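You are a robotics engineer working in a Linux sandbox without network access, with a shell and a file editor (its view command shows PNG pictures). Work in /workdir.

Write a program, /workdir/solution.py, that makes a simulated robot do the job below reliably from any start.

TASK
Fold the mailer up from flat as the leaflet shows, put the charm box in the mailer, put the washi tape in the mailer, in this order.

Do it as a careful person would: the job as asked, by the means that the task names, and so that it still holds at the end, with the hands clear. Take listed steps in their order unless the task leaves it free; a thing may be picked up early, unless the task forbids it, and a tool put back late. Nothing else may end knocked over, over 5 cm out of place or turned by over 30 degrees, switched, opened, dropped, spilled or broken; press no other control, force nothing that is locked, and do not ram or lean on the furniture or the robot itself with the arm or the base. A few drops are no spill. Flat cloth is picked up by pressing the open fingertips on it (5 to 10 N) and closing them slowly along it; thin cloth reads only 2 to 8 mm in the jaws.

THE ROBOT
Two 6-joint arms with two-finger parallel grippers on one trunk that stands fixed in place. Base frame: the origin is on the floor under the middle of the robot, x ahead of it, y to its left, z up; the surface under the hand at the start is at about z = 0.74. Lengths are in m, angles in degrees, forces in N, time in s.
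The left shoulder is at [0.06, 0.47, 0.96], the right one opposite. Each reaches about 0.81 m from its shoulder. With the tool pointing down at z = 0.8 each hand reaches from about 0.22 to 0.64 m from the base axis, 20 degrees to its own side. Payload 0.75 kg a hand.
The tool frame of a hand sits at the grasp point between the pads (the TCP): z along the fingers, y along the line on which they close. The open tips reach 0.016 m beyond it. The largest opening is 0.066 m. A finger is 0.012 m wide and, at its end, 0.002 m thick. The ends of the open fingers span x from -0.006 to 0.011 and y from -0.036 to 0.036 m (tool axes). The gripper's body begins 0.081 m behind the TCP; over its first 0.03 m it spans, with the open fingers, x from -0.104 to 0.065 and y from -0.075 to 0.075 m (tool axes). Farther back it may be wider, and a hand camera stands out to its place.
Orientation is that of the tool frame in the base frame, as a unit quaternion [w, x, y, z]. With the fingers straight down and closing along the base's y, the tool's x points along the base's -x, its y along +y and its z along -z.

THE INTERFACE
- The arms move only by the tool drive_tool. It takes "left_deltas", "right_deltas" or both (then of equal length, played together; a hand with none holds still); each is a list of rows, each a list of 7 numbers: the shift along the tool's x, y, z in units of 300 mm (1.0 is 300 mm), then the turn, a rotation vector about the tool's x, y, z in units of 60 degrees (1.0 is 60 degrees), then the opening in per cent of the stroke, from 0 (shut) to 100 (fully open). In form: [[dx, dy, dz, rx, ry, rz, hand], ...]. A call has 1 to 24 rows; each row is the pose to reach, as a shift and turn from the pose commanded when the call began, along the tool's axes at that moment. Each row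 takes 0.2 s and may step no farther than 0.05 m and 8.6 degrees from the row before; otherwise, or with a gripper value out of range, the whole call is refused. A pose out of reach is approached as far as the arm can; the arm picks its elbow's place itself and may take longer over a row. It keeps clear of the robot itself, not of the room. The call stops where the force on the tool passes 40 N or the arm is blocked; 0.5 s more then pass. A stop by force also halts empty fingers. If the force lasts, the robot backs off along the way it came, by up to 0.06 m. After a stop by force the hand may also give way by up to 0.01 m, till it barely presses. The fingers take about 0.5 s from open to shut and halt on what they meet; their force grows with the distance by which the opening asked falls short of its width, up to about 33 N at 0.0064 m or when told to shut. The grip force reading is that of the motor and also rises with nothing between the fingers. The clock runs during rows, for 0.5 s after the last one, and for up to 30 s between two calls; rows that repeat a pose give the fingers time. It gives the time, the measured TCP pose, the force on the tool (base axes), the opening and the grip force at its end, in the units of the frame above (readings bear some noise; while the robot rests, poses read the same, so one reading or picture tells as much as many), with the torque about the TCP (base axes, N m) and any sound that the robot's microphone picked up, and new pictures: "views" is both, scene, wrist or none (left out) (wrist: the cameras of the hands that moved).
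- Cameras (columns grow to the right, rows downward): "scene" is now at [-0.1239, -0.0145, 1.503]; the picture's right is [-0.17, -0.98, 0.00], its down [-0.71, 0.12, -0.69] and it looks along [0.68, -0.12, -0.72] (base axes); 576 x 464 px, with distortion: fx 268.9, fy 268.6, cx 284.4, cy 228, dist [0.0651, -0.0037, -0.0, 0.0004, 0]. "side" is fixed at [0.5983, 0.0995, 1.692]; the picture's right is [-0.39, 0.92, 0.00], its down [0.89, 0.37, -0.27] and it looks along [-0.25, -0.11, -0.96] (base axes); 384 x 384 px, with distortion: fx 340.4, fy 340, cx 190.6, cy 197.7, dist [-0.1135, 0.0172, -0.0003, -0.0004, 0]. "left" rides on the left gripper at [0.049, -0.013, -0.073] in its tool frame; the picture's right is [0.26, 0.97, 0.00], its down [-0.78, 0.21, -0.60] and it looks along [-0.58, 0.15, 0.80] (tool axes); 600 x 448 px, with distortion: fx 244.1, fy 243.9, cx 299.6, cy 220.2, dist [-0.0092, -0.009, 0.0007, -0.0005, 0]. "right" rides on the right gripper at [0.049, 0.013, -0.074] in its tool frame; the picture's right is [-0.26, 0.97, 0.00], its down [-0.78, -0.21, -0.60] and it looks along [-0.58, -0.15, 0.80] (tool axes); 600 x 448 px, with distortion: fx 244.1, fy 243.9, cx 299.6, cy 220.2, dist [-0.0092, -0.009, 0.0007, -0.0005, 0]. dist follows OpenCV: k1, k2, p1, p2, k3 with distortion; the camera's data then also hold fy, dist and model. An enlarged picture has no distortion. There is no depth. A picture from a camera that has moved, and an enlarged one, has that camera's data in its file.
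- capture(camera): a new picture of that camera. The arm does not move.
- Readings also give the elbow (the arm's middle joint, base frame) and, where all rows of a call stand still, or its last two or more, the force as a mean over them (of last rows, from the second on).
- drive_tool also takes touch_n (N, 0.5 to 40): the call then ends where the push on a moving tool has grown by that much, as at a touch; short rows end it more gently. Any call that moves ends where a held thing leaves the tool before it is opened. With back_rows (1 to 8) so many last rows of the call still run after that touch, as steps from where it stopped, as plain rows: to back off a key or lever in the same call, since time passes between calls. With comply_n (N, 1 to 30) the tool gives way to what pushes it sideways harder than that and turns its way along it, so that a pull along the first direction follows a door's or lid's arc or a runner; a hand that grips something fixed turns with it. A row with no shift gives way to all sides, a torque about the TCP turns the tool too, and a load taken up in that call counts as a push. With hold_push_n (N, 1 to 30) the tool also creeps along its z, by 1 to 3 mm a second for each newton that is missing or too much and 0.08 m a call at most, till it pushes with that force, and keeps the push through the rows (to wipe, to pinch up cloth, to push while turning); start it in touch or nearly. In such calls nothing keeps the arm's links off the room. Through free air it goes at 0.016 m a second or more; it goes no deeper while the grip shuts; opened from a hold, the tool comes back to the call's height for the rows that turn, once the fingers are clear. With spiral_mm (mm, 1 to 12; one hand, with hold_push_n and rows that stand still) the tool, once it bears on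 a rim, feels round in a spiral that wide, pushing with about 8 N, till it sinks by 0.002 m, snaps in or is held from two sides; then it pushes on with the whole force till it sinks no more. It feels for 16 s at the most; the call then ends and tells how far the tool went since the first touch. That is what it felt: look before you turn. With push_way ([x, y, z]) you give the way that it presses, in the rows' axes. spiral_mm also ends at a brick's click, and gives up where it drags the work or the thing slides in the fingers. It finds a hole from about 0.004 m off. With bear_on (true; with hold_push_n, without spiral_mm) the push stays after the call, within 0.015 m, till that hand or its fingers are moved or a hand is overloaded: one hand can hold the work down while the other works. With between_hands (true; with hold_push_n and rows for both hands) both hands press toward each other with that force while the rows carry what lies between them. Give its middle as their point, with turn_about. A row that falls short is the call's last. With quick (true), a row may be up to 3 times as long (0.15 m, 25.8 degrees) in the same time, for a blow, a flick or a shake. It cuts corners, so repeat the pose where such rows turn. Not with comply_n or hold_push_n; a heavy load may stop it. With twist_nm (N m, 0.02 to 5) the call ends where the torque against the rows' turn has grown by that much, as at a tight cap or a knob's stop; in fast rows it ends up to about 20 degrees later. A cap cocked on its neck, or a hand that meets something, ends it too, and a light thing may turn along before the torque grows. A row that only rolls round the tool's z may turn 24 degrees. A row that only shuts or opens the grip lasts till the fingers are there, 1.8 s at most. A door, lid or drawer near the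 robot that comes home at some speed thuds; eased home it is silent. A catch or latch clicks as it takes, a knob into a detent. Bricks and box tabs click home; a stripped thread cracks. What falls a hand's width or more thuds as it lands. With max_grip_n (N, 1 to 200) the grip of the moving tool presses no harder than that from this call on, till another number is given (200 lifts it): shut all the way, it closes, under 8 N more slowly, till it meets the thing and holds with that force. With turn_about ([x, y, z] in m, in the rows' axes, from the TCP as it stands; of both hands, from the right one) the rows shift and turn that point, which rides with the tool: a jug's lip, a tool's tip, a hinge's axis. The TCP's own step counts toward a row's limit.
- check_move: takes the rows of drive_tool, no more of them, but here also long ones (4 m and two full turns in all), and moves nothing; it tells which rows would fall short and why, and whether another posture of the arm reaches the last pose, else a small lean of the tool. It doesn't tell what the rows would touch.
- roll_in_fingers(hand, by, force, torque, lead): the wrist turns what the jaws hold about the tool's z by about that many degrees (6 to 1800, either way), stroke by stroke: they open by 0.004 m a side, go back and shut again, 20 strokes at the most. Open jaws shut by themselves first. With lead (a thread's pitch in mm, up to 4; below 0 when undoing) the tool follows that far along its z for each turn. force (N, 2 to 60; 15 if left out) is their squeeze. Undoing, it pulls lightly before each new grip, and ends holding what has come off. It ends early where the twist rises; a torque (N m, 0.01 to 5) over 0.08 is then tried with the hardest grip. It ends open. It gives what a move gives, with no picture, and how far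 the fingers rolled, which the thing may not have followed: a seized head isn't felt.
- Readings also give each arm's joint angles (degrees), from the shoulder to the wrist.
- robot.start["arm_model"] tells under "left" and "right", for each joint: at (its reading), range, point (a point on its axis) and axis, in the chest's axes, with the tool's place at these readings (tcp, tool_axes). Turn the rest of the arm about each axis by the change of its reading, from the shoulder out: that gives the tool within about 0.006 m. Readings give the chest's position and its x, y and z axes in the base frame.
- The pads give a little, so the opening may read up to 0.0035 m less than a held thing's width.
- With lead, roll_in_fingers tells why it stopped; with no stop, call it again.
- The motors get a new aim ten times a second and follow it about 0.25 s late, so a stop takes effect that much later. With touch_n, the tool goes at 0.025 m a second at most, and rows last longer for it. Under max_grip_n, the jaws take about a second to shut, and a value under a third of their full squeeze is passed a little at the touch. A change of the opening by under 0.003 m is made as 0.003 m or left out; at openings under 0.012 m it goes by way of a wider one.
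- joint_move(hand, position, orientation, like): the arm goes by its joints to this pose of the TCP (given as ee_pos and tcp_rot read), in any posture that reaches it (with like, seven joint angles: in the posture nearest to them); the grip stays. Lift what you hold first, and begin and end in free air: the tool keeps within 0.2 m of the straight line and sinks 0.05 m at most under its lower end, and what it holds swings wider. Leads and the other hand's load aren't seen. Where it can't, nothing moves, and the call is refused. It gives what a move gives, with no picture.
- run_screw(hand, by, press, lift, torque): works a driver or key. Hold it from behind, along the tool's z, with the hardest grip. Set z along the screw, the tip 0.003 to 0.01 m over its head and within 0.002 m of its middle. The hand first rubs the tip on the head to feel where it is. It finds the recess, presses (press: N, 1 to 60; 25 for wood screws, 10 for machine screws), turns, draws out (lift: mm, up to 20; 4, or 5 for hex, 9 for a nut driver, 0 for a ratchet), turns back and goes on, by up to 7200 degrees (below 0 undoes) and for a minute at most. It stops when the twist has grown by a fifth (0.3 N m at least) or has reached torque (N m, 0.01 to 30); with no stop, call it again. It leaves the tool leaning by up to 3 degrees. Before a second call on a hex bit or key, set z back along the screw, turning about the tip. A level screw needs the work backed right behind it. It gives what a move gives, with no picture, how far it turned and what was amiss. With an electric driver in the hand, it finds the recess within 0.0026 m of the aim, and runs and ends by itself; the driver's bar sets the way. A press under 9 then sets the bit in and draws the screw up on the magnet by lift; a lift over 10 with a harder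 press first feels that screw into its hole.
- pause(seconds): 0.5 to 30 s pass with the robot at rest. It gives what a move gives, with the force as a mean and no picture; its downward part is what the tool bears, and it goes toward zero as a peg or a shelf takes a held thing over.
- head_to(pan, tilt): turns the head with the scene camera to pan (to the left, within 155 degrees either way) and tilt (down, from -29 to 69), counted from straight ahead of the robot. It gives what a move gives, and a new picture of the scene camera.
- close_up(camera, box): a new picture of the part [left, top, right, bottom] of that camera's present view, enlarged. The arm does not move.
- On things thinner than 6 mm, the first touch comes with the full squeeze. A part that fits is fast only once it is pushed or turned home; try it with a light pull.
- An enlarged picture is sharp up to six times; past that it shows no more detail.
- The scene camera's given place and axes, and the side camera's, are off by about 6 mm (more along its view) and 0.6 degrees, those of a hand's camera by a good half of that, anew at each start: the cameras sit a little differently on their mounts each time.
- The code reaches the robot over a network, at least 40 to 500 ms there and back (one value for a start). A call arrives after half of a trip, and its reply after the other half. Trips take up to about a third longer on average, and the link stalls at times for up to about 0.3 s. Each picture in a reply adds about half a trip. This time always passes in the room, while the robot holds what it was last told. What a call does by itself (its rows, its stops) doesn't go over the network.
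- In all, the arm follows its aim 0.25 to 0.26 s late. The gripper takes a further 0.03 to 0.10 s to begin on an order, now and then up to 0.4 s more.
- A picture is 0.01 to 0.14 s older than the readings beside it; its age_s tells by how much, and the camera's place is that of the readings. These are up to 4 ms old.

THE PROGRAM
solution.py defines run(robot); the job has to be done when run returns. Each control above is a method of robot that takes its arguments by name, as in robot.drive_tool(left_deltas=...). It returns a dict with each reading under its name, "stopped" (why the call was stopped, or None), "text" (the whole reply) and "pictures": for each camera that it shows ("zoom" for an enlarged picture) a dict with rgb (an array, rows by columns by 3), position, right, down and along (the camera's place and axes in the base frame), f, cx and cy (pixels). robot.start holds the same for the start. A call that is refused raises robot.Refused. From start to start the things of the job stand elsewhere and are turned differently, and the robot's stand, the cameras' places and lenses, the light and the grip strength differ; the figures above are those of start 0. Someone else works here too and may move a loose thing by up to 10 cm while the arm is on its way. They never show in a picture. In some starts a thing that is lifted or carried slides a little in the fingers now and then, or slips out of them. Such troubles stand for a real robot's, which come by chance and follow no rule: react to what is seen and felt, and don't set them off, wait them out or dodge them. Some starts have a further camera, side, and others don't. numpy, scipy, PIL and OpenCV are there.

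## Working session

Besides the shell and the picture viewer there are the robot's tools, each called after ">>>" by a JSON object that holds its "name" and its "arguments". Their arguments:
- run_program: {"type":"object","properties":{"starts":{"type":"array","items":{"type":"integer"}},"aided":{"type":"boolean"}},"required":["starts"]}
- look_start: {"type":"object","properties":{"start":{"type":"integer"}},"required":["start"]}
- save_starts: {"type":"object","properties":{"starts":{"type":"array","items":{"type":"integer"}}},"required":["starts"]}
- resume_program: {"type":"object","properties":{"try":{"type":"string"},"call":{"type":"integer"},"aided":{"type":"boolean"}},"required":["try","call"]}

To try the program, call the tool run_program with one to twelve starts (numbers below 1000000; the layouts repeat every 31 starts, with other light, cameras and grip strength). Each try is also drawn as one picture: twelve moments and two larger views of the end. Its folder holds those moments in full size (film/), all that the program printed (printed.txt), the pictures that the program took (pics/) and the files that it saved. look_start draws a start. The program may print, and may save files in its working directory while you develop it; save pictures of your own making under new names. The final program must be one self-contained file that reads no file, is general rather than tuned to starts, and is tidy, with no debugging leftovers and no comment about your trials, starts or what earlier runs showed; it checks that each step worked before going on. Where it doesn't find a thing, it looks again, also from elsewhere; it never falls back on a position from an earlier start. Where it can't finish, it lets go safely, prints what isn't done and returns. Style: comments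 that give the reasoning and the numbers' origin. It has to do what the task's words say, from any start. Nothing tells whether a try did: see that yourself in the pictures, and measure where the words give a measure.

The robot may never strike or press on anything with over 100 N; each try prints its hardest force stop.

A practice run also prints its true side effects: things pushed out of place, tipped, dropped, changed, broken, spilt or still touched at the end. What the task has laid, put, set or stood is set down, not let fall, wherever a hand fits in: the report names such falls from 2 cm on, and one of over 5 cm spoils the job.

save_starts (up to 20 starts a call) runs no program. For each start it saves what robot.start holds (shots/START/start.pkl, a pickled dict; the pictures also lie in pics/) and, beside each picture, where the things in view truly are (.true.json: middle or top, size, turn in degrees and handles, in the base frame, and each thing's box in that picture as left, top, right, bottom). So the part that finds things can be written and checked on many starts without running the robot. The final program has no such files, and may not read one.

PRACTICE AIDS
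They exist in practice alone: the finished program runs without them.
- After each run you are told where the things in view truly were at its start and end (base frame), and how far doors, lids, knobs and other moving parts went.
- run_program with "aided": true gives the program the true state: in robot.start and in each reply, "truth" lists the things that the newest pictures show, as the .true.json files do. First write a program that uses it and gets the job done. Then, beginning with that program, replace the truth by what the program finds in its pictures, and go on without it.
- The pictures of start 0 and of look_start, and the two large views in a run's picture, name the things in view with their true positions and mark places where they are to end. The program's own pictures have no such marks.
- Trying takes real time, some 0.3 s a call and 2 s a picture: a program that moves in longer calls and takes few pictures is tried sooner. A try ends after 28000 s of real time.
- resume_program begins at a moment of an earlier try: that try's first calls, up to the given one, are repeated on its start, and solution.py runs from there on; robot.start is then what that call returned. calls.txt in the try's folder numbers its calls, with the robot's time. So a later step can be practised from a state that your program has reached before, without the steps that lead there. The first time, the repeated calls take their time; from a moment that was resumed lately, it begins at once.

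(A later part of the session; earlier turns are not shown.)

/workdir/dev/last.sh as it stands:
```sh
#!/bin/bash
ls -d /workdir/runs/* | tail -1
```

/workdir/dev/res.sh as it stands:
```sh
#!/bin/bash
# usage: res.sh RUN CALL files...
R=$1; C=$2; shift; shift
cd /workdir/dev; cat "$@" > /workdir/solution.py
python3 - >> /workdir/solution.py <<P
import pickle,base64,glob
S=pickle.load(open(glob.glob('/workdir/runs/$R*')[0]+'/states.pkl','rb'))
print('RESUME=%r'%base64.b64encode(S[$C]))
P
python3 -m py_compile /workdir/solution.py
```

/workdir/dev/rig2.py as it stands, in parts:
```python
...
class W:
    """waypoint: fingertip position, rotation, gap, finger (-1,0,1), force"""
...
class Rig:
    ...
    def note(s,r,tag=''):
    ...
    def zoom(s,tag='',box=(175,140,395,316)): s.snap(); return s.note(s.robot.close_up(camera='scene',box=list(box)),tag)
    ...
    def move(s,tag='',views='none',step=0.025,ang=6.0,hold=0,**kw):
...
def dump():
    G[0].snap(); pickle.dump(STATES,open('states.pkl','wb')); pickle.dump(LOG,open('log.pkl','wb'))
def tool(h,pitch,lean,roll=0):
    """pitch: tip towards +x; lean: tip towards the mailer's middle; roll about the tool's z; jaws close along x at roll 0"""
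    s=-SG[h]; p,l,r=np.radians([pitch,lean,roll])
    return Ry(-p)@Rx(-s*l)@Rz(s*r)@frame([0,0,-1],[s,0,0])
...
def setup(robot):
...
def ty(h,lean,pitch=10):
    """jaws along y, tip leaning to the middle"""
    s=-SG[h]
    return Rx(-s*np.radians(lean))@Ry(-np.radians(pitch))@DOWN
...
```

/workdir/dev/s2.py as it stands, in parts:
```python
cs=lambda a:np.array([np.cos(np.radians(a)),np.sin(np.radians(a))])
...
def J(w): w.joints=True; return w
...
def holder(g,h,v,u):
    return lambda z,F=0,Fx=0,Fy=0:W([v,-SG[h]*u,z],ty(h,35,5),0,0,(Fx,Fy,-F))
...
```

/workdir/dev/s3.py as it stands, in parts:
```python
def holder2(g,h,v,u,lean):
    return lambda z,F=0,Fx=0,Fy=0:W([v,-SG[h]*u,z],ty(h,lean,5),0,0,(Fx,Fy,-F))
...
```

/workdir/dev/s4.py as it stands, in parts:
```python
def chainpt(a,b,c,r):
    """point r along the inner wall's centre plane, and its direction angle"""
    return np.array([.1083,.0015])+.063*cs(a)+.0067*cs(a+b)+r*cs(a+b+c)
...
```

View /workdir/pics/m.png

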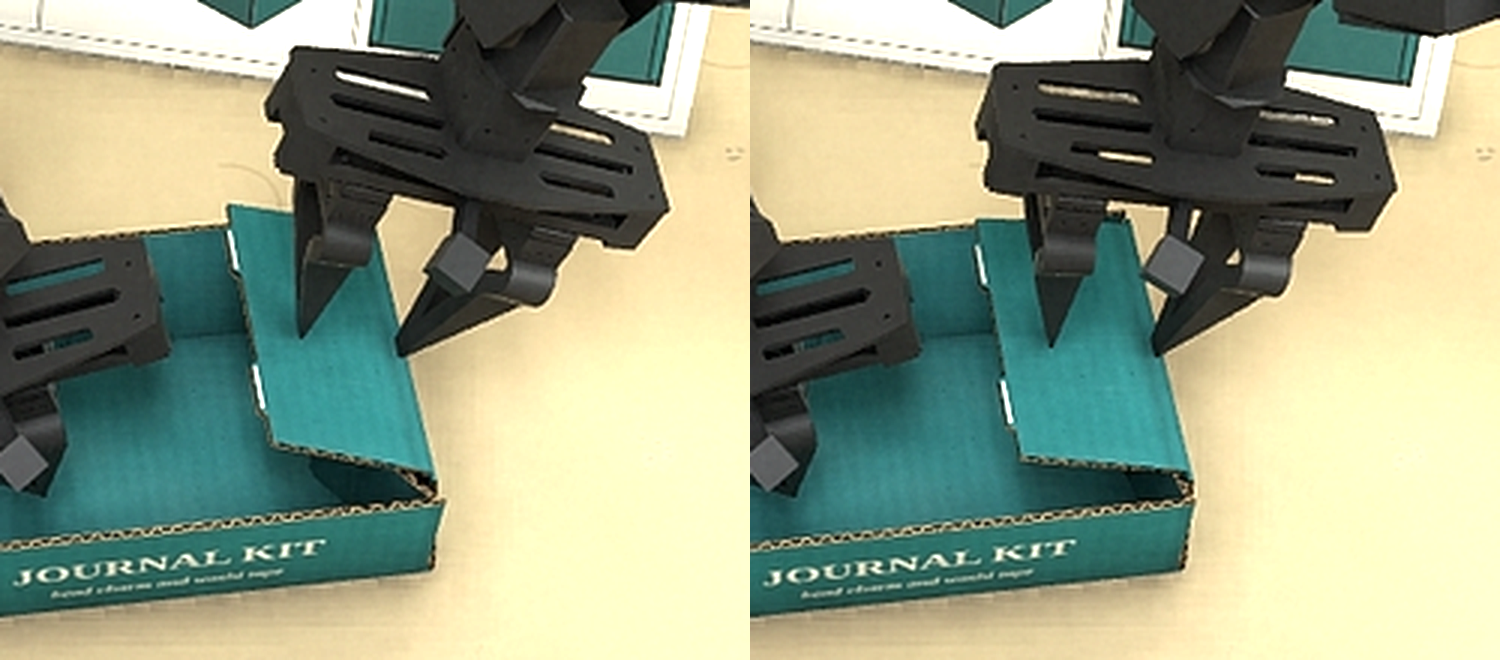

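```bash
cd /workdir/dev; cat > e31.py <<'E'
def run(robot):
    g=setup(robot); h='right'; s=-1; o='left'; H=holder2(g,o,0,.045,14)
    def P(a,psi,r,lean,gap,T=0):
        b=min(psi*.85,92) if a==90 else psi/2
        d=a+psi; n=cs(d-90); u,z=chainpt(a,b,psi-b,r)+.0015*n
        return W([0,s*u,z],ty(h,lean,0),gap,-s,(0,-s*T*n[0],-T*n[1]))
    K=lambda z,gap,cg,lean=0,u=.104:W([0,s*u,z],ty(h,lean,0),gap,0,cgap=cg)
    O=lambda z,lean,F=0,gap=.03:W([0,s*.087,z],ty(h,lean,0),gap,s,(0,0,-F))
    I=lambda gap,z=.073:W([0,s*.058,z],ty(h,0,0),gap,-s)
    try:
        g.move('roll',**{h:[P(90,32,.036,34,.012,2),P(90,40,.038,32,.021,2),P(90,50,.04,30,.03,2),P(90,68,.045,22,.03,1.5)]},step=.012); g.zoom()
        for F in (1,5,10):
            g.move('press',**{h:[O(.062,18,F)]},step=.004,hold=1); g.zoom()
        g.move('unpress',**{h:[O(.066,5),I(.03)]},step=.01,hold=1); g.zoom()
        g.move('widen',**{h:[I(x) for x in (.037,.044,.051,.058,.064)]},step=.01,hold=1); g.zoom()
        g.move('roll',**{h:[P(90,p,.05,lean,gap) for p,lean,gap in ((100,8,.064),(112,10,.06),(125,10,.055),(140,8,.049))]},step=.012,hold=1); g.zoom()
        g.move('hup',**{o:[H(.003),H(.09),J(W([0,-s*.2,.13],ty(o,20,0)))]},step=.03); g.zoom()
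        g.move('roll',**{h:[P(90,148,.05,4,.04),P(90,155,.05,0,.032)]},step=.012,hold=1); g.zoom()
        for cg in (.014,.009):
            g.move('pinch',**{h:[K(.017,.01,cg)]},step=.01,hold=2); g.zoom()
        g.move('open',**{h:[K(.017,.016,.016)]},step=.03,hold=2); g.zoom()
    finally: dump()
E
./res.sh 040 199 kin.py rig2.py s2.py s3.py s4.py s5.py e31.py
```

```text
(no output)
```

>>> {"name": "resume_program", "arguments": {"try": "040_start2", "call": 199, "aided": true}}

```text
start 2: the program ran to its end; ended at 391 s after 25 calls; force stops 0; side effects: kit box right side is still touched; kit box right inner is still touched; picture: runs/045_start2/film.png
truly, at the start (base frame, m): mailer middle [0.482, -0.019, 0.741], turned -91.0 degrees; charm box middle [0.616, 0.357, 0.753], turned 58.0 degrees; mailer inside top [0.486, -0.019, 0.743], turned -91.0 degrees; washi tape middle [0.471, -0.331, 0.75], turned 118.0 degrees; mailer right front ear middle [0.382, -0.151, 0.741], turned to 0.0 degrees (shut 90.0, open 0.0); mailer right outer wall middle [0.479, -0.159, 0.741], turned to 0.0 degrees (shut 90.0, open 0.0); mailer right wall top middle [0.478, -0.193, 0.741], turned to 0.0 degrees (shut 90.0, open 0.0); mailer front wall middle [0.384, -0.016, 0.741], turned to 0.0 degrees (shut 90.0, open 0.0); mailer right inner wall middle [0.477, -0.228, 0.741], turned to 0.0 degrees (shut 90.0, open 0.0); mailer right back ear middle [0.576, -0.156, 0.741], turned to 0.0 degrees (shut 90.0, open 0.0); sequin pot middle [0.58, -0.33, 0.759], turned -90.0 degrees; mailer left front ear middle [0.389, 0.119, 0.741], turned to 0.0 degrees (shut 90.0, open 0.0); mailer back wall middle [0.581, -0.021, 0.741], turned to 0.0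 degrees (shut 90.0, open 0.0)
truly, at the end (base frame, m): mailer middle [0.427, 0.002, 0.742], turned -84.0 degrees; charm box middle [0.616, 0.357, 0.753], turned 58.0 degrees; mailer inside top [0.431, 0.002, 0.743], turned -84.0 degrees; washi tape middle [0.471, -0.331, 0.75], turned 118.0 degrees; mailer right inner wall middle [0.438, -0.096, 0.776], turned to 104.6 degrees (shut 90.0, open 0.0); mailer right outer wall middle [0.439, -0.106, 0.773], turned to 89.5 degrees (shut 90.0, open 0.0); mailer right wall top middle [0.439, -0.103, 0.806], turned to 68.6 degrees (shut 90.0, open 0.0); mailer right front ear middle [0.399, -0.107, 0.775], turned to 89.5 degrees (shut 90.0, open 0.0); mailer right back ear middle [0.479, -0.098, 0.775], turned to 89.5 degrees (shut 90.0, open 0.0); mailer left wall top middle [0.41, 0.151, 0.792], turned to 41.2 degrees (shut 90.0, open 0.0); mailer left inner wall middle [0.413, 0.124, 0.809], turned to 63.9 degrees (shut 90.0, open 0.0); mailer front wall middle [0.358, -0.006, 0.773], turned to 83.5 degrees (shut 90.0, open 0.0); mailer back wall middle [0.497, 0.01, 0.773], turned to 84.0 degrees (shut 90.0, open 0.0); mailer left outer wall middle [0.413, 0.131, 0.765], turned to 48.1 degrees (shut 90.0, open 0.0); mailer left front ear middle [0.375, 0.103, 0.775], turned to 87.2 degrees (shut 90.0, open 0.0); mailer left back ear middle [0.455, 0.111, 0.775], turned to 89.3 degrees (shut 90.0, open 0.0)
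truly, parts that move: mailer right front ear turns from 90 (shut) to 0 (open) degrees: 0 at the start, 0 to 102.3 on the way, 89.5 at the end; mailer right outer wall turns from 90 (shut) to 0 (open) degrees: 0 at the start, 0 to 92 on the way, 89.5 at the end; mailer right wall top turns from 90 (shut) to 0 (open) degrees: 0 at the start, 0 to 79.3 on the way, 68.6 at the end; mailer front wall turns from 90 (shut) to 0 (open) degrees: 0 at the start, 0 to 83.6 on the way, 83.5 at the end; mailer right inner wall turns from 90 (shut) to 0 (open) degrees: 0 at the start, 0 to 110.6 on the way, 104.6 at the end; mailer right back ear turns from 90 (shut) to 0 (open) degrees: 0 at the start, 0 to 108.9 on the way, 89.5 at the end; mailer left front ear turns from 90 (shut) to 0 (open) degrees: 0 at the start, 0 to 87.2 on the way, 87.2 at the end; mailer back wall turns from 90 (shut) to 0 (open) degrees: 0 at the start, 0 to 84 on the way, 84 at the end
```

```bash
cd /workdir; cat $(dev/last.sh)/log.txt | cut -c1-170 | sed 's/ q1=.*q4=[0-9]*//'
```

```text
#200 roll r t=361.1 tip=[  2 -66  86] err=[ 2 -5 -1] rot=0.7 F=[-4.7, -6.3, 2.2] gap=30.4/0 
   #201  truth [0.425, 0.004, 0.741] -83.0 0 BW=83.9 FW=81.0 RBE=105.7 RFE=99.9 RIW=13.6 ROW=91.7 RWT=48.8
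#202 press r t=363.6 tip=[  2 -90  67] err=[ 2 -3  5] rot=0.4 F=[-8.0, -9.1, 9.3] gap=30.4/0 
   #203  truth [0.425, 0.004, 0.741] -83.0 0 BW=83.8 FW=81.1 RBE=108.8 RFE=102.1 RIW=8.1 ROW=92.0 RWT=73.7
#204 press r t=365.5 tip=[  2 -90  67] err=[ 2 -3  5] rot=0.6 F=[-2.2, -3.8, 15.0] gap=30.0/0 
   #205  truth [0.425, 0.004, 0.741] -83.0 0 BW=83.8 FW=81.3 RBE=108.9 RFE=102.2 RIW=8.7 ROW=92.0 RWT=74.8
#206 press r t=367.6 tip=[  2 -90  66] err=[ 2 -3  4] rot=0.7 F=[-7.2, -6.6, 19.9] gap=29.6/0 
   #207  truth [0.425, 0.004, 0.741] -83.0 0 BW=83.8 FW=81.8 RBE=108.9 RFE=102.3 RIW=10.9 ROW=92.0 RWT=76.3
#208 unpress r t=370.0 tip=[  2 -59  72] err=[ 2 -1 -1] rot=0.6 F=[-7.7, -7.9, 2.2] gap=30.0/0 
   #209  truth [0.425, 0.004, 0.741] -83.0 0 BW=83.8 FW=82.0 RBE=101.7 RFE=98.6 RIW=6.7 ROW=91.4 RWT=73.1
#210 widen r t=372.7 tip=[ -1 -56  73] err=[-1  2  0] rot=0.2 F=[6.2, 7.5, -0.5] gap=64.6/0 
   #211  truth [0.425, 0.004, 0.741] -83.0 0 BW=83.8 FW=81.2 RBE=93.6 RFE=93.6 RIW=8.3 ROW=85.3 RWT=79.3
#212 roll r t=375.4 tip=[  1 -67  27] err=[1 1 0] rot=0.1 F=[-4.7, -3.9, 2.8] gap=49.0/1 
   #213  truth [0.425, 0.004, 0.741] -83.0 0 BW=84.0 FW=82.7 RBE=89.9 RFE=89.2 RIW=66.4 ROW=87.9 RWT=73.9
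#214 hup l t=379.4 tip=[  2 200 127] err=[ 2  0 -3] rot=0.4 F=[5.6, -3.8, -1.1] gap=0.0/23 
   #215  truth [0.425, 0.004, 0.741] -83.0 0 BW=84.0 FW=82.8 RBE=89.9 RFE=89.2 RIW=65.5 ROW=87.9 RWT=74.3
#216 roll r t=381.5 tip=[  1 -80  21] err=[1 0 1] rot=0.2 F=[-5.4, -6.4, 2.9] gap=31.9/1 
   #217  truth [0.427, 0.002, 0.741] -84.0 0 BW=84.0 FW=83.2 RBE=89.7 RFE=89.3 RIW=77.0 ROW=88.5 RWT=76.8
#218 pinch r t=383.6 tip=[   1 -103   18] err=[1 1 1] rot=0.2 F=[6.2, 7.2, -1.8] gap=14.4/5 
   #219  truth [0.427, 0.003, 0.741] -84.0 0 BW=84.0 FW=83.6 RBE=89.5 RFE=89.5 RIW=100.7 ROW=89.4 RWT=72.9
   resumed after stopped in row 3 (right hand):
#221 pinch r t=386.8 tip=[   1 -104   18] err=[1 0 1] rot=0.3 F=[0.1, 1.0, 0.0] gap=9.1/2 
   #222  truth [0.426, 0.005, 0.742] -84.0 0 BW=84.0 FW=83.6 RBE=89.6 RFE=89.6 RIW=110.6 ROW=90.0 RWT=69.4
#223 open r t=389.7 tip=[   1 -104   19] err=[1 0 2] rot=0.5 F=[2.0, 1.6, -0.8] gap=14.8/1 
   #224  truth [0.427, 0.002, 0.742] -84.0 0 BW=84.0 FW=83.5 RBE=89.5 RFE=89.5 RIW=104.6 ROW=89.5 RWT=68.6
```

```bash
cd /workdir/dev; cat > e32.py <<'E'
SHOW=('BW','FW','LBE','LFE')
def run(robot):
    g=setup(robot); h='left'; s=1
    T=lambda v,z,F=0:W([v,s*.103,z],tool(h,0,5),0,0,(0,0,-F))
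    try:
        for v in (.033,-.033):
            g.move('above',**{h:[J(T(v,.1)),T(v,.068)]},step=.02)
            for z in (.064,.061,.058,.054,.050):
                g.move('press',**{h:[T(v,z)]},step=.004,hold=1); g.zoom()
            g.move('up',**{h:[T(v,.1)]},step=.02); g.zoom()
    finally: dump()
E
./res.sh 035 146 kin.py rig2.py s2.py s3.py s4.py s5.py e32.py
```

```text
(no output)
```

>>> {"name": "resume_program", "arguments": {"try": "035_start2", "call": 146, "aided": true}}

```text
start 2: the program ran to its end; ended at 293 s after 26 calls; force stops 0; side effects: none; picture: runs/046_start2/film.png
truly, at the start (base frame, m): mailer middle [0.482, -0.019, 0.741], turned -91.0 degrees; charm box middle [0.616, 0.357, 0.753], turned 58.0 degrees; mailer inside top [0.486, -0.019, 0.743], turned -91.0 degrees; washi tape middle [0.471, -0.331, 0.75], turned 118.0 degrees; mailer right front ear middle [0.382, -0.151, 0.741], turned to 0.0 degrees (shut 90.0, open 0.0); mailer right outer wall middle [0.479, -0.159, 0.741], turned to 0.0 degrees (shut 90.0, open 0.0); mailer right wall top middle [0.478, -0.193, 0.741], turned to 0.0 degrees (shut 90.0, open 0.0); mailer front wall middle [0.384, -0.016, 0.741], turned to 0.0 degrees (shut 90.0, open 0.0); mailer right inner wall middle [0.477, -0.228, 0.741], turned to 0.0 degrees (shut 90.0, open 0.0); mailer right back ear middle [0.576, -0.156, 0.741], turned to 0.0 degrees (shut 90.0, open 0.0); sequin pot middle [0.58, -0.33, 0.759], turned -90.0 degrees; mailer left front ear middle [0.389, 0.119, 0.741], turned to 0.0 degrees (shut 90.0, open 0.0); mailer back wall middle [0.581, -0.021, 0.741], turned to 0.0 degrees (shut 90.0, open 0.0)
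truly, at the end (base frame, m): mailer middle [0.423, 0.014, 0.742], turned -84.0 degrees; charm box middle [0.616, 0.357, 0.753], turned 58.0 degrees; mailer inside top [0.427, 0.014, 0.743], turned -84.0 degrees; washi tape middle [0.471, -0.331, 0.75], turned 118.0 degrees; mailer left front ear middle [0.37, 0.111, 0.776], turned to 94.3 degrees (shut 90.0, open 0.0); mailer right front ear middle [0.393, -0.093, 0.776], turned to 93.5 degrees (shut 90.0, open 0.0); mailer left back ear middle [0.449, 0.12, 0.773], turned to 93.3 degrees (shut 90.0, open 0.0); mailer left outer wall middle [0.407, 0.153, 0.742], turned to 0.6 degrees (shut 90.0, open 0.0); mailer right outer wall middle [0.438, -0.126, 0.742], turned to -0.0 degrees (shut 90.0, open 0.0); mailer right back ear middle [0.472, -0.085, 0.773], turned to 93.5 degrees (shut 90.0, open 0.0); mailer front wall middle [0.352, 0.006, 0.773], turned to 81.3 degrees (shut 90.0, open 0.0); mailer right wall top middle [0.442, -0.16, 0.742], turned to 0.2 degrees (shut 90.0, open 0.0); mailer left wall top middle [0.403, 0.187, 0.742], turned to 0.9 degrees (shut 90.0, open 0.0); mailer right inner wall middle [0.446, -0.194, 0.742], turned to -0.0 degrees (shut 90.0, open 0.0); mailer left inner wall middle [0.399, 0.221, 0.743], turned to -0.0 degrees (shut 90.0, open 0.0); mailer back wall middle [0.491, 0.021, 0.773], turned to 86.7 degrees (shut 90.0, open 0.0)
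truly, parts that move: mailer right front ear turns from 90 (shut) to 0 (open) degrees: 0 at the start, 0 to 93.6 on the way, 93.5 at the end; mailer right outer wall turns from 90 (shut) to 0 (open) degrees: 0 at the start, 0 to 0 on the way, -0 at the end; mailer right wall top turns from 90 (shut) to 0 (open) degrees: 0 at the start, 0 to 0.2 on the way, 0.2 at the end; mailer front wall turns from 90 (shut) to 0 (open) degrees: 0 at the start, 0 to 92.1 on the way, 81.3 at the end; mailer right inner wall turns from 90 (shut) to 0 (open) degrees: 0 at the start, 0 to 0 on the way, -0 at the end; mailer right back ear turns from 90 (shut) to 0 (open) degrees: 0 at the start, 0 to 93.5 on the way, 93.5 at the end; mailer left front ear turns from 90 (shut) to 0 (open) degrees: 0 at the start, 0 to 100.2 on the way, 94.3 at the end; mailer back wall turns from 90 (shut) to 0 (open) degrees: 0 at the start, 0 to 92.1 on the way, 86.7 at the end
```

```bash
cd /workdir; cat $(dev/last.sh)/log.txt | cut -c1-170 | sed 's/ q1=.*q4=[0-9]*//;s/rot=[0-9.]* //;s/t=[0-9.]* //'
```

```text
#147 above l tip=[ 32 103  67] err=[-1  0 -1] F=[1.3, -1.1, 2.0] gap=0.0/23 
#148 press l tip=[ 32 103  63] err=[-1  0 -1] F=[0.0, 0.4, 2.8] gap=0.0/22 
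   #149  truth [0.425, 0.009, 0.741] -84.0 0 BW=84.6 FW=80.4 LBE=93.2 LFE=94.2
#150 press l tip=[ 32 103  60] err=[-1  0 -1] F=[0.2, -0.1, 2.3] gap=0.0/23 
   #151  truth [0.425, 0.009, 0.741] -84.0 0 BW=84.7 FW=80.4 LBE=93.2 LFE=94.2
#152 press l tip=[ 32 102  60] err=[-1 -1  2] F=[-1.6, 0.9, 4.8] gap=0.0/22 
   #153  truth [0.425, 0.009, 0.741] -84.0 0 BW=85.0 FW=80.4 LBE=94.2 LFE=94.2
#154 press l tip=[ 32 102  57] err=[-1 -1  3] F=[0.0, -1.5, 5.2] gap=0.0/23 
   #155  truth [0.428, 0.01, 0.741] -85.0 0 BW=88.9 FW=80.4 LBE=94.6 LFE=94.2
#156 press l tip=[ 32 102  54] err=[-1 -1  4] F=[-2.1, 1.3, 6.6] gap=0.0/23 
   #157  truth [0.43, 0.011, 0.741] -85.0 0 BW=92.1 FW=80.4 LBE=94.7 LFE=94.2
#158 up l tip=[ 33 104  99] err=[ 0  1 -1] F=[-0.8, 0.1, -3.4] gap=0.0/23 
   #159  truth [0.43, 0.011, 0.741] -85.0 0 BW=86.8 FW=80.4 LBE=93.4 LFE=94.2
#160 above l tip=[-33 104  68] err=[0 1 0] F=[0.9, -1.3, 1.9] gap=0.0/23 
#161 press l tip=[-33 105  63] err=[ 0  2 -1] F=[-0.9, 0.1, 2.5] gap=0.0/23 
   #162  truth [0.43, 0.011, 0.741] -85.0 0 BW=86.8 FW=80.4 LBE=93.4 LFE=94.2
#163 press l tip=[-32 104  63] err=[1 1 2] F=[0.6, 2.4, 5.0] gap=0.0/23 
   #164  truth [0.43, 0.011, 0.742] -85.0 0 BW=86.8 FW=81.4 LBE=93.4 LFE=96.0
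#165 press l tip=[-31 103  62] err=[2 0 4] F=[-0.1, 1.9, 6.5] gap=0.0/22 
   #166  truth [0.43, 0.011, 0.742] -85.0 0 BW=86.8 FW=82.9 LBE=93.4 LFE=97.3
#167 press l tip=[-29 103  57] err=[4 0 3] F=[0.7, 0.5, 7.1] gap=0.0/23 
   #168  truth [0.424, 0.012, 0.741] -84.0 0 BW=86.7 FW=92.1 LBE=93.3 LFE=98.8
#169 press l tip=[-29 102  57] err=[ 4 -1  7] F=[-0.8, 1.5, 10.4] gap=0.0/22 
   #170  truth [0.424, 0.012, 0.741] -84.0 0 BW=86.7 FW=92.1 LBE=93.3 LFE=100.2
#171 up l tip=[-31 103  98] err=[ 2  0 -2] F=[0.1, 0.2, -3.0] gap=0.0/23 
   #172  truth [0.423, 0.014, 0.742] -84.0 0 BW=86.7 FW=81.3 LBE=93.3 LFE=94.3
```

```bash
cd /workdir/dev; cat > e33.py <<'E'
SHOW=('BW','FW','LFE','RFE')
def run(robot):
    g=setup(robot); h='left'; s=1; o='right'; side=-1; H=holder(g,o,-side*.015,.05); u=.04; lean=25; gap=.045; fing=side*s
    def P(v,z,T=0,a=0,pitch=0):
        return W([side*(.0665+v),s*u,z+.0015],tool(h,-side*pitch,lean),gap,fing,(-side*T*cs(a)[1],0,T*cs(a)[0]))
    def face(a,r,T,pitch=0,b=None):
        c=r*cs(a)+.0015*np.array([cs(a)[1],-cs(a)[0]]); return P(*c,T,b or a,pitch)
    try:
        for a,T in ((145,9),(152,12),(157,15),(162,17),(166,19)):
            g.move('over',**{h:[face(a,.054,T,b=min(a+12,175))],o:[H(.003,12)]},step=.004,hold=1); g.zoom()
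        g.move('off',**{h:[face(150,.054,4),face(130,.05,2.5),face(105,.05,1),face(85,.05,0),face(70,.05,0),face(78,.11,0)],o:[H(.003,12)]*6},step=.02); g.zoom()
        g.note(robot.pause(seconds=20)); g.zoom()
    finally: dump()
E
./res.sh 037 82 kin.py rig2.py s2.py s3.py s4.py s5.py e33.py
```

```text
(no output)
```

>>> {"name": "resume_program", "arguments": {"try": "037_start2", "call": 82, "aided": true}}

```text
start 2: the program ran to its end; ended at 192 s after 14 calls; force stops 0; side effects: kit box is still touched; picture: runs/047_start2/film.png
truly, at the start (base frame, m): mailer middle [0.482, -0.019, 0.741], turned -91.0 degrees; charm box middle [0.616, 0.357, 0.753], turned 58.0 degrees; mailer inside top [0.486, -0.019, 0.743], turned -91.0 degrees; washi tape middle [0.471, -0.331, 0.75], turned 118.0 degrees; mailer right front ear middle [0.382, -0.151, 0.741], turned to 0.0 degrees (shut 90.0, open 0.0); mailer right outer wall middle [0.479, -0.159, 0.741], turned to 0.0 degrees (shut 90.0, open 0.0); mailer right wall top middle [0.478, -0.193, 0.741], turned to 0.0 degrees (shut 90.0, open 0.0); mailer front wall middle [0.384, -0.016, 0.741], turned to 0.0 degrees (shut 90.0, open 0.0); mailer right inner wall middle [0.477, -0.228, 0.741], turned to 0.0 degrees (shut 90.0, open 0.0); mailer right back ear middle [0.576, -0.156, 0.741], turned to 0.0 degrees (shut 90.0, open 0.0); sequin pot middle [0.58, -0.33, 0.759], turned -90.0 degrees; mailer left front ear middle [0.389, 0.119, 0.741], turned to 0.0 degrees (shut 90.0, open 0.0); mailer back wall middle [0.581, -0.021, 0.741], turned to 0.0 degrees (shut 90.0, open 0.0)
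truly, at the end (base frame, m): mailer middle [0.455, 0.005, 0.741], turned -95.0 degrees; charm box middle [0.616, 0.357, 0.753], turned 58.0 degrees; mailer inside top [0.459, 0.004, 0.743], turned -95.0 degrees; washi tape middle [0.471, -0.331, 0.75], turned 118.0 degrees; mailer right outer wall middle [0.444, -0.135, 0.742], turned to 0.1 degrees (shut 90.0, open 0.0); mailer front wall middle [0.392, 0.01, 0.773], turned to 95.2 degrees (shut 90.0, open 0.0); mailer back wall middle [0.553, -0.003, 0.742], turned to 1.0 degrees (shut 90.0, open 0.0); mailer right back ear middle [0.541, -0.138, 0.742], turned to 0.7 degrees (shut 90.0, open 0.0); mailer right wall top middle [0.442, -0.17, 0.742], turned to 0.2 degrees (shut 90.0, open 0.0); mailer right front ear middle [0.361, -0.115, 0.773], turned to -43.0 degrees (shut 90.0, open 0.0); mailer left front ear middle [0.381, 0.138, 0.773], turned to -43.0 degrees (shut 90.0, open 0.0); mailer right inner wall middle [0.439, -0.204, 0.742], turned to -0.0 degrees (shut 90.0, open 0.0); mailer left outer wall middle [0.466, 0.144, 0.742], turned to 0.0 degrees (shut 90.0, open 0.0); mailer left wall top middle [0.469, 0.179, 0.742], turned to 1.1 degrees (shut 90.0, open 0.0); mailer left back ear middle [0.562, 0.131, 0.742], turned to 0.1 degrees (shut 90.0, open 0.0); mailer left inner wall middle [0.472, 0.213, 0.742], turned to -0.0 degrees (shut 90.0, open 0.0)
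truly, parts that move: mailer right front ear turns from 90 (shut) to 0 (open) degrees: 0 at the start, -78.9 to 0.2 on the way, -43 at the end; mailer right outer wall turns from 90 (shut) to 0 (open) degrees: 0 at the start, 0 to 0.9 on the way, 0.1 at the end; mailer right wall top turns from 90 (shut) to 0 (open) degrees: 0 at the start, 0 to 0.2 on the way, 0.2 at the end; mailer front wall turns from 90 (shut) to 0 (open) degrees: 0 at the start, 0 to 161.7 on the way, 95.2 at the end; mailer right inner wall turns from 90 (shut) to 0 (open) degrees: 0 at the start, 0 to 0 on the way, -0 at the end; mailer right back ear turns from 90 (shut) to 0 (open) degrees: 0 at the start, 0 to 0.8 on the way, 0.7 at the end; mailer left front ear turns from 90 (shut) to 0 (open) degrees: 0 at the start, -78.9 to 45.3 on the way, -43 at the end; mailer back wall turns from 90 (shut) to 0 (open) degrees: 0 at the start, 0 to 1.3 on the way, 1 at the end
```

```bash
cd /workdir; cat $(dev/last.sh)/log.txt | grep -v " r t=" | cut -c1-170 | sed 's/ q1=.*q4=[0-9]*//;s/t=[0-9.]* tip/tip/'
```

```text
#83 over l tip=[-29  38  30] err=[-6 -2 -4] rot=3.1 F=[-10.9, 4.2, 12.8] gap=45.6/4 
   #84  truth [0.455, 0.005, 0.741] -94.0 0 FW=144.0 LFE=-20.9 RFE=-19.5
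#85 over l tip=[-26  38  26] err=[-7 -2 -2] rot=3.8 F=[-10.6, 4.2, 17.7] gap=45.6/4 
   #86  truth [0.455, 0.005, 0.741] -94.0 0 FW=152.0 LFE=-45.6 RFE=-45.6
#87 over l tip=[-23  38  19] err=[-5 -2 -5] rot=4.2 F=[-6.0, -1.7, 16.4] gap=45.2/2 
   #88  truth [0.455, 0.005, 0.741] -94.0 0 FW=160.2 LFE=-74.5 RFE=-74.5
#89 over l tip=[-23  38  18] err=[-7 -2 -1] rot=4.4 F=[-10.3, 3.1, 24.5] gap=45.6/3 
   #90  truth [0.455, 0.005, 0.741] -94.0 0 FW=161.2 LFE=-78.0 RFE=-78.0
#91 over l tip=[-22  38  18] err=[-8 -2  2] rot=4.6 F=[-13.6, 6.5, 30.0] gap=46.0/4 
   #92  truth [0.455, 0.005, 0.741] -95.0 0 FW=161.7 LFE=-78.9 RFE=-78.9
#93 off l tip=[-89  42 108] err=[2 2 0] rot=0.4 F=[-0.4, 0.5, -3.5] gap=44.5/0 
   #94  truth [0.455, 0.005, 0.741] -95.0 0 FW=95.2 LFE=-43.1 RFE=-43.1
   #96  truth [0.455, 0.005, 0.741] -95.0 0 FW=95.2 LFE=-43.0 RFE=-43.0
```

```bash
cd /workdir; ls; ls dev; ls runs | tail -5; wc -l dev/*.py | tail -70
```

```text
__pycache__
dev
pics
runs
shots
show.py
solution.py
start0
cal1.pkl
cal1.py
cal2.py
cal3.py
cal4.py
d1.py
dims.py
dry.py
e1.py
e10.py
e11.py
e12.py
e13.py
e14.py
e15.py
e16.py
e17.py
e18.py
e19.py
e2.py
e20.py
e21.py
e22.py
e23.py
e24.py
e25.py
e26.py
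e27.py
e28.py
e29.py
e3.py
e30.py
e31.py
e32.py
e33.py
e4.py
e5.py
e6.py
e7.py
e8.py
e9.py
kin.py
kj.py
kj2.py
last.sh
lay.py
lib0.py
mk.sh
mont.py
pnp.py
reach.py
rect.py
res.sh
rig0.py
rig1.py
rig2.py
s1.py
s2.py
s3.py
s4.py
s5.py
043_start2
044_start2
045_start2
046_start2
047_start2
   25 dev/cal1.py
   25 dev/cal2.py
   32 dev/cal3.py
   26 dev/cal4.py
    7 dev/d1.py
   15 dev/dims.py
   36 dev/dry.py
   21 dev/e1.py
   25 dev/e10.py
   31 dev/e11.py
   23 dev/e12.py
   32 dev/e13.py
   26 dev/e14.py
   32 dev/e15.py
   10 dev/e16.py
   18 dev/e17.py
   18 dev/e18.py
   12 dev/e19.py
   24 dev/e2.py
   18 dev/e20.py
   21 dev/e21.py
   12 dev/e22.py
   11 dev/e23.py
    5 dev/e24.py
   10 dev/e25.py
   10 dev/e26.py
   24 dev/e27.py
   18 dev/e28.py
   12 dev/e29.py
   10 dev/e3.py
    9 dev/e30.py
   22 dev/e31.py
   11 dev/e32.py
   13 dev/e33.py
   23 dev/e4.py
   26 dev/e5.py
   39 dev/e6.py
   42 dev/e7.py
   56 dev/e8.py
   45 dev/e9.py
   42 dev/kin.py
   38 dev/kj.py
   26 dev/kj2.py
   16 dev/lay.py
   62 dev/lib0.py
   12 dev/mont.py
   49 dev/pnp.py
   16 dev/reach.py
   19 dev/rect.py
   56 dev/rig0.py
  123 dev/rig1.py
  162 dev/rig2.py
   49 dev/s1.py
   67 dev/s2.py
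   16 dev/s3.py
   27 dev/s4.py
   40 dev/s5.py
 1695 total
```

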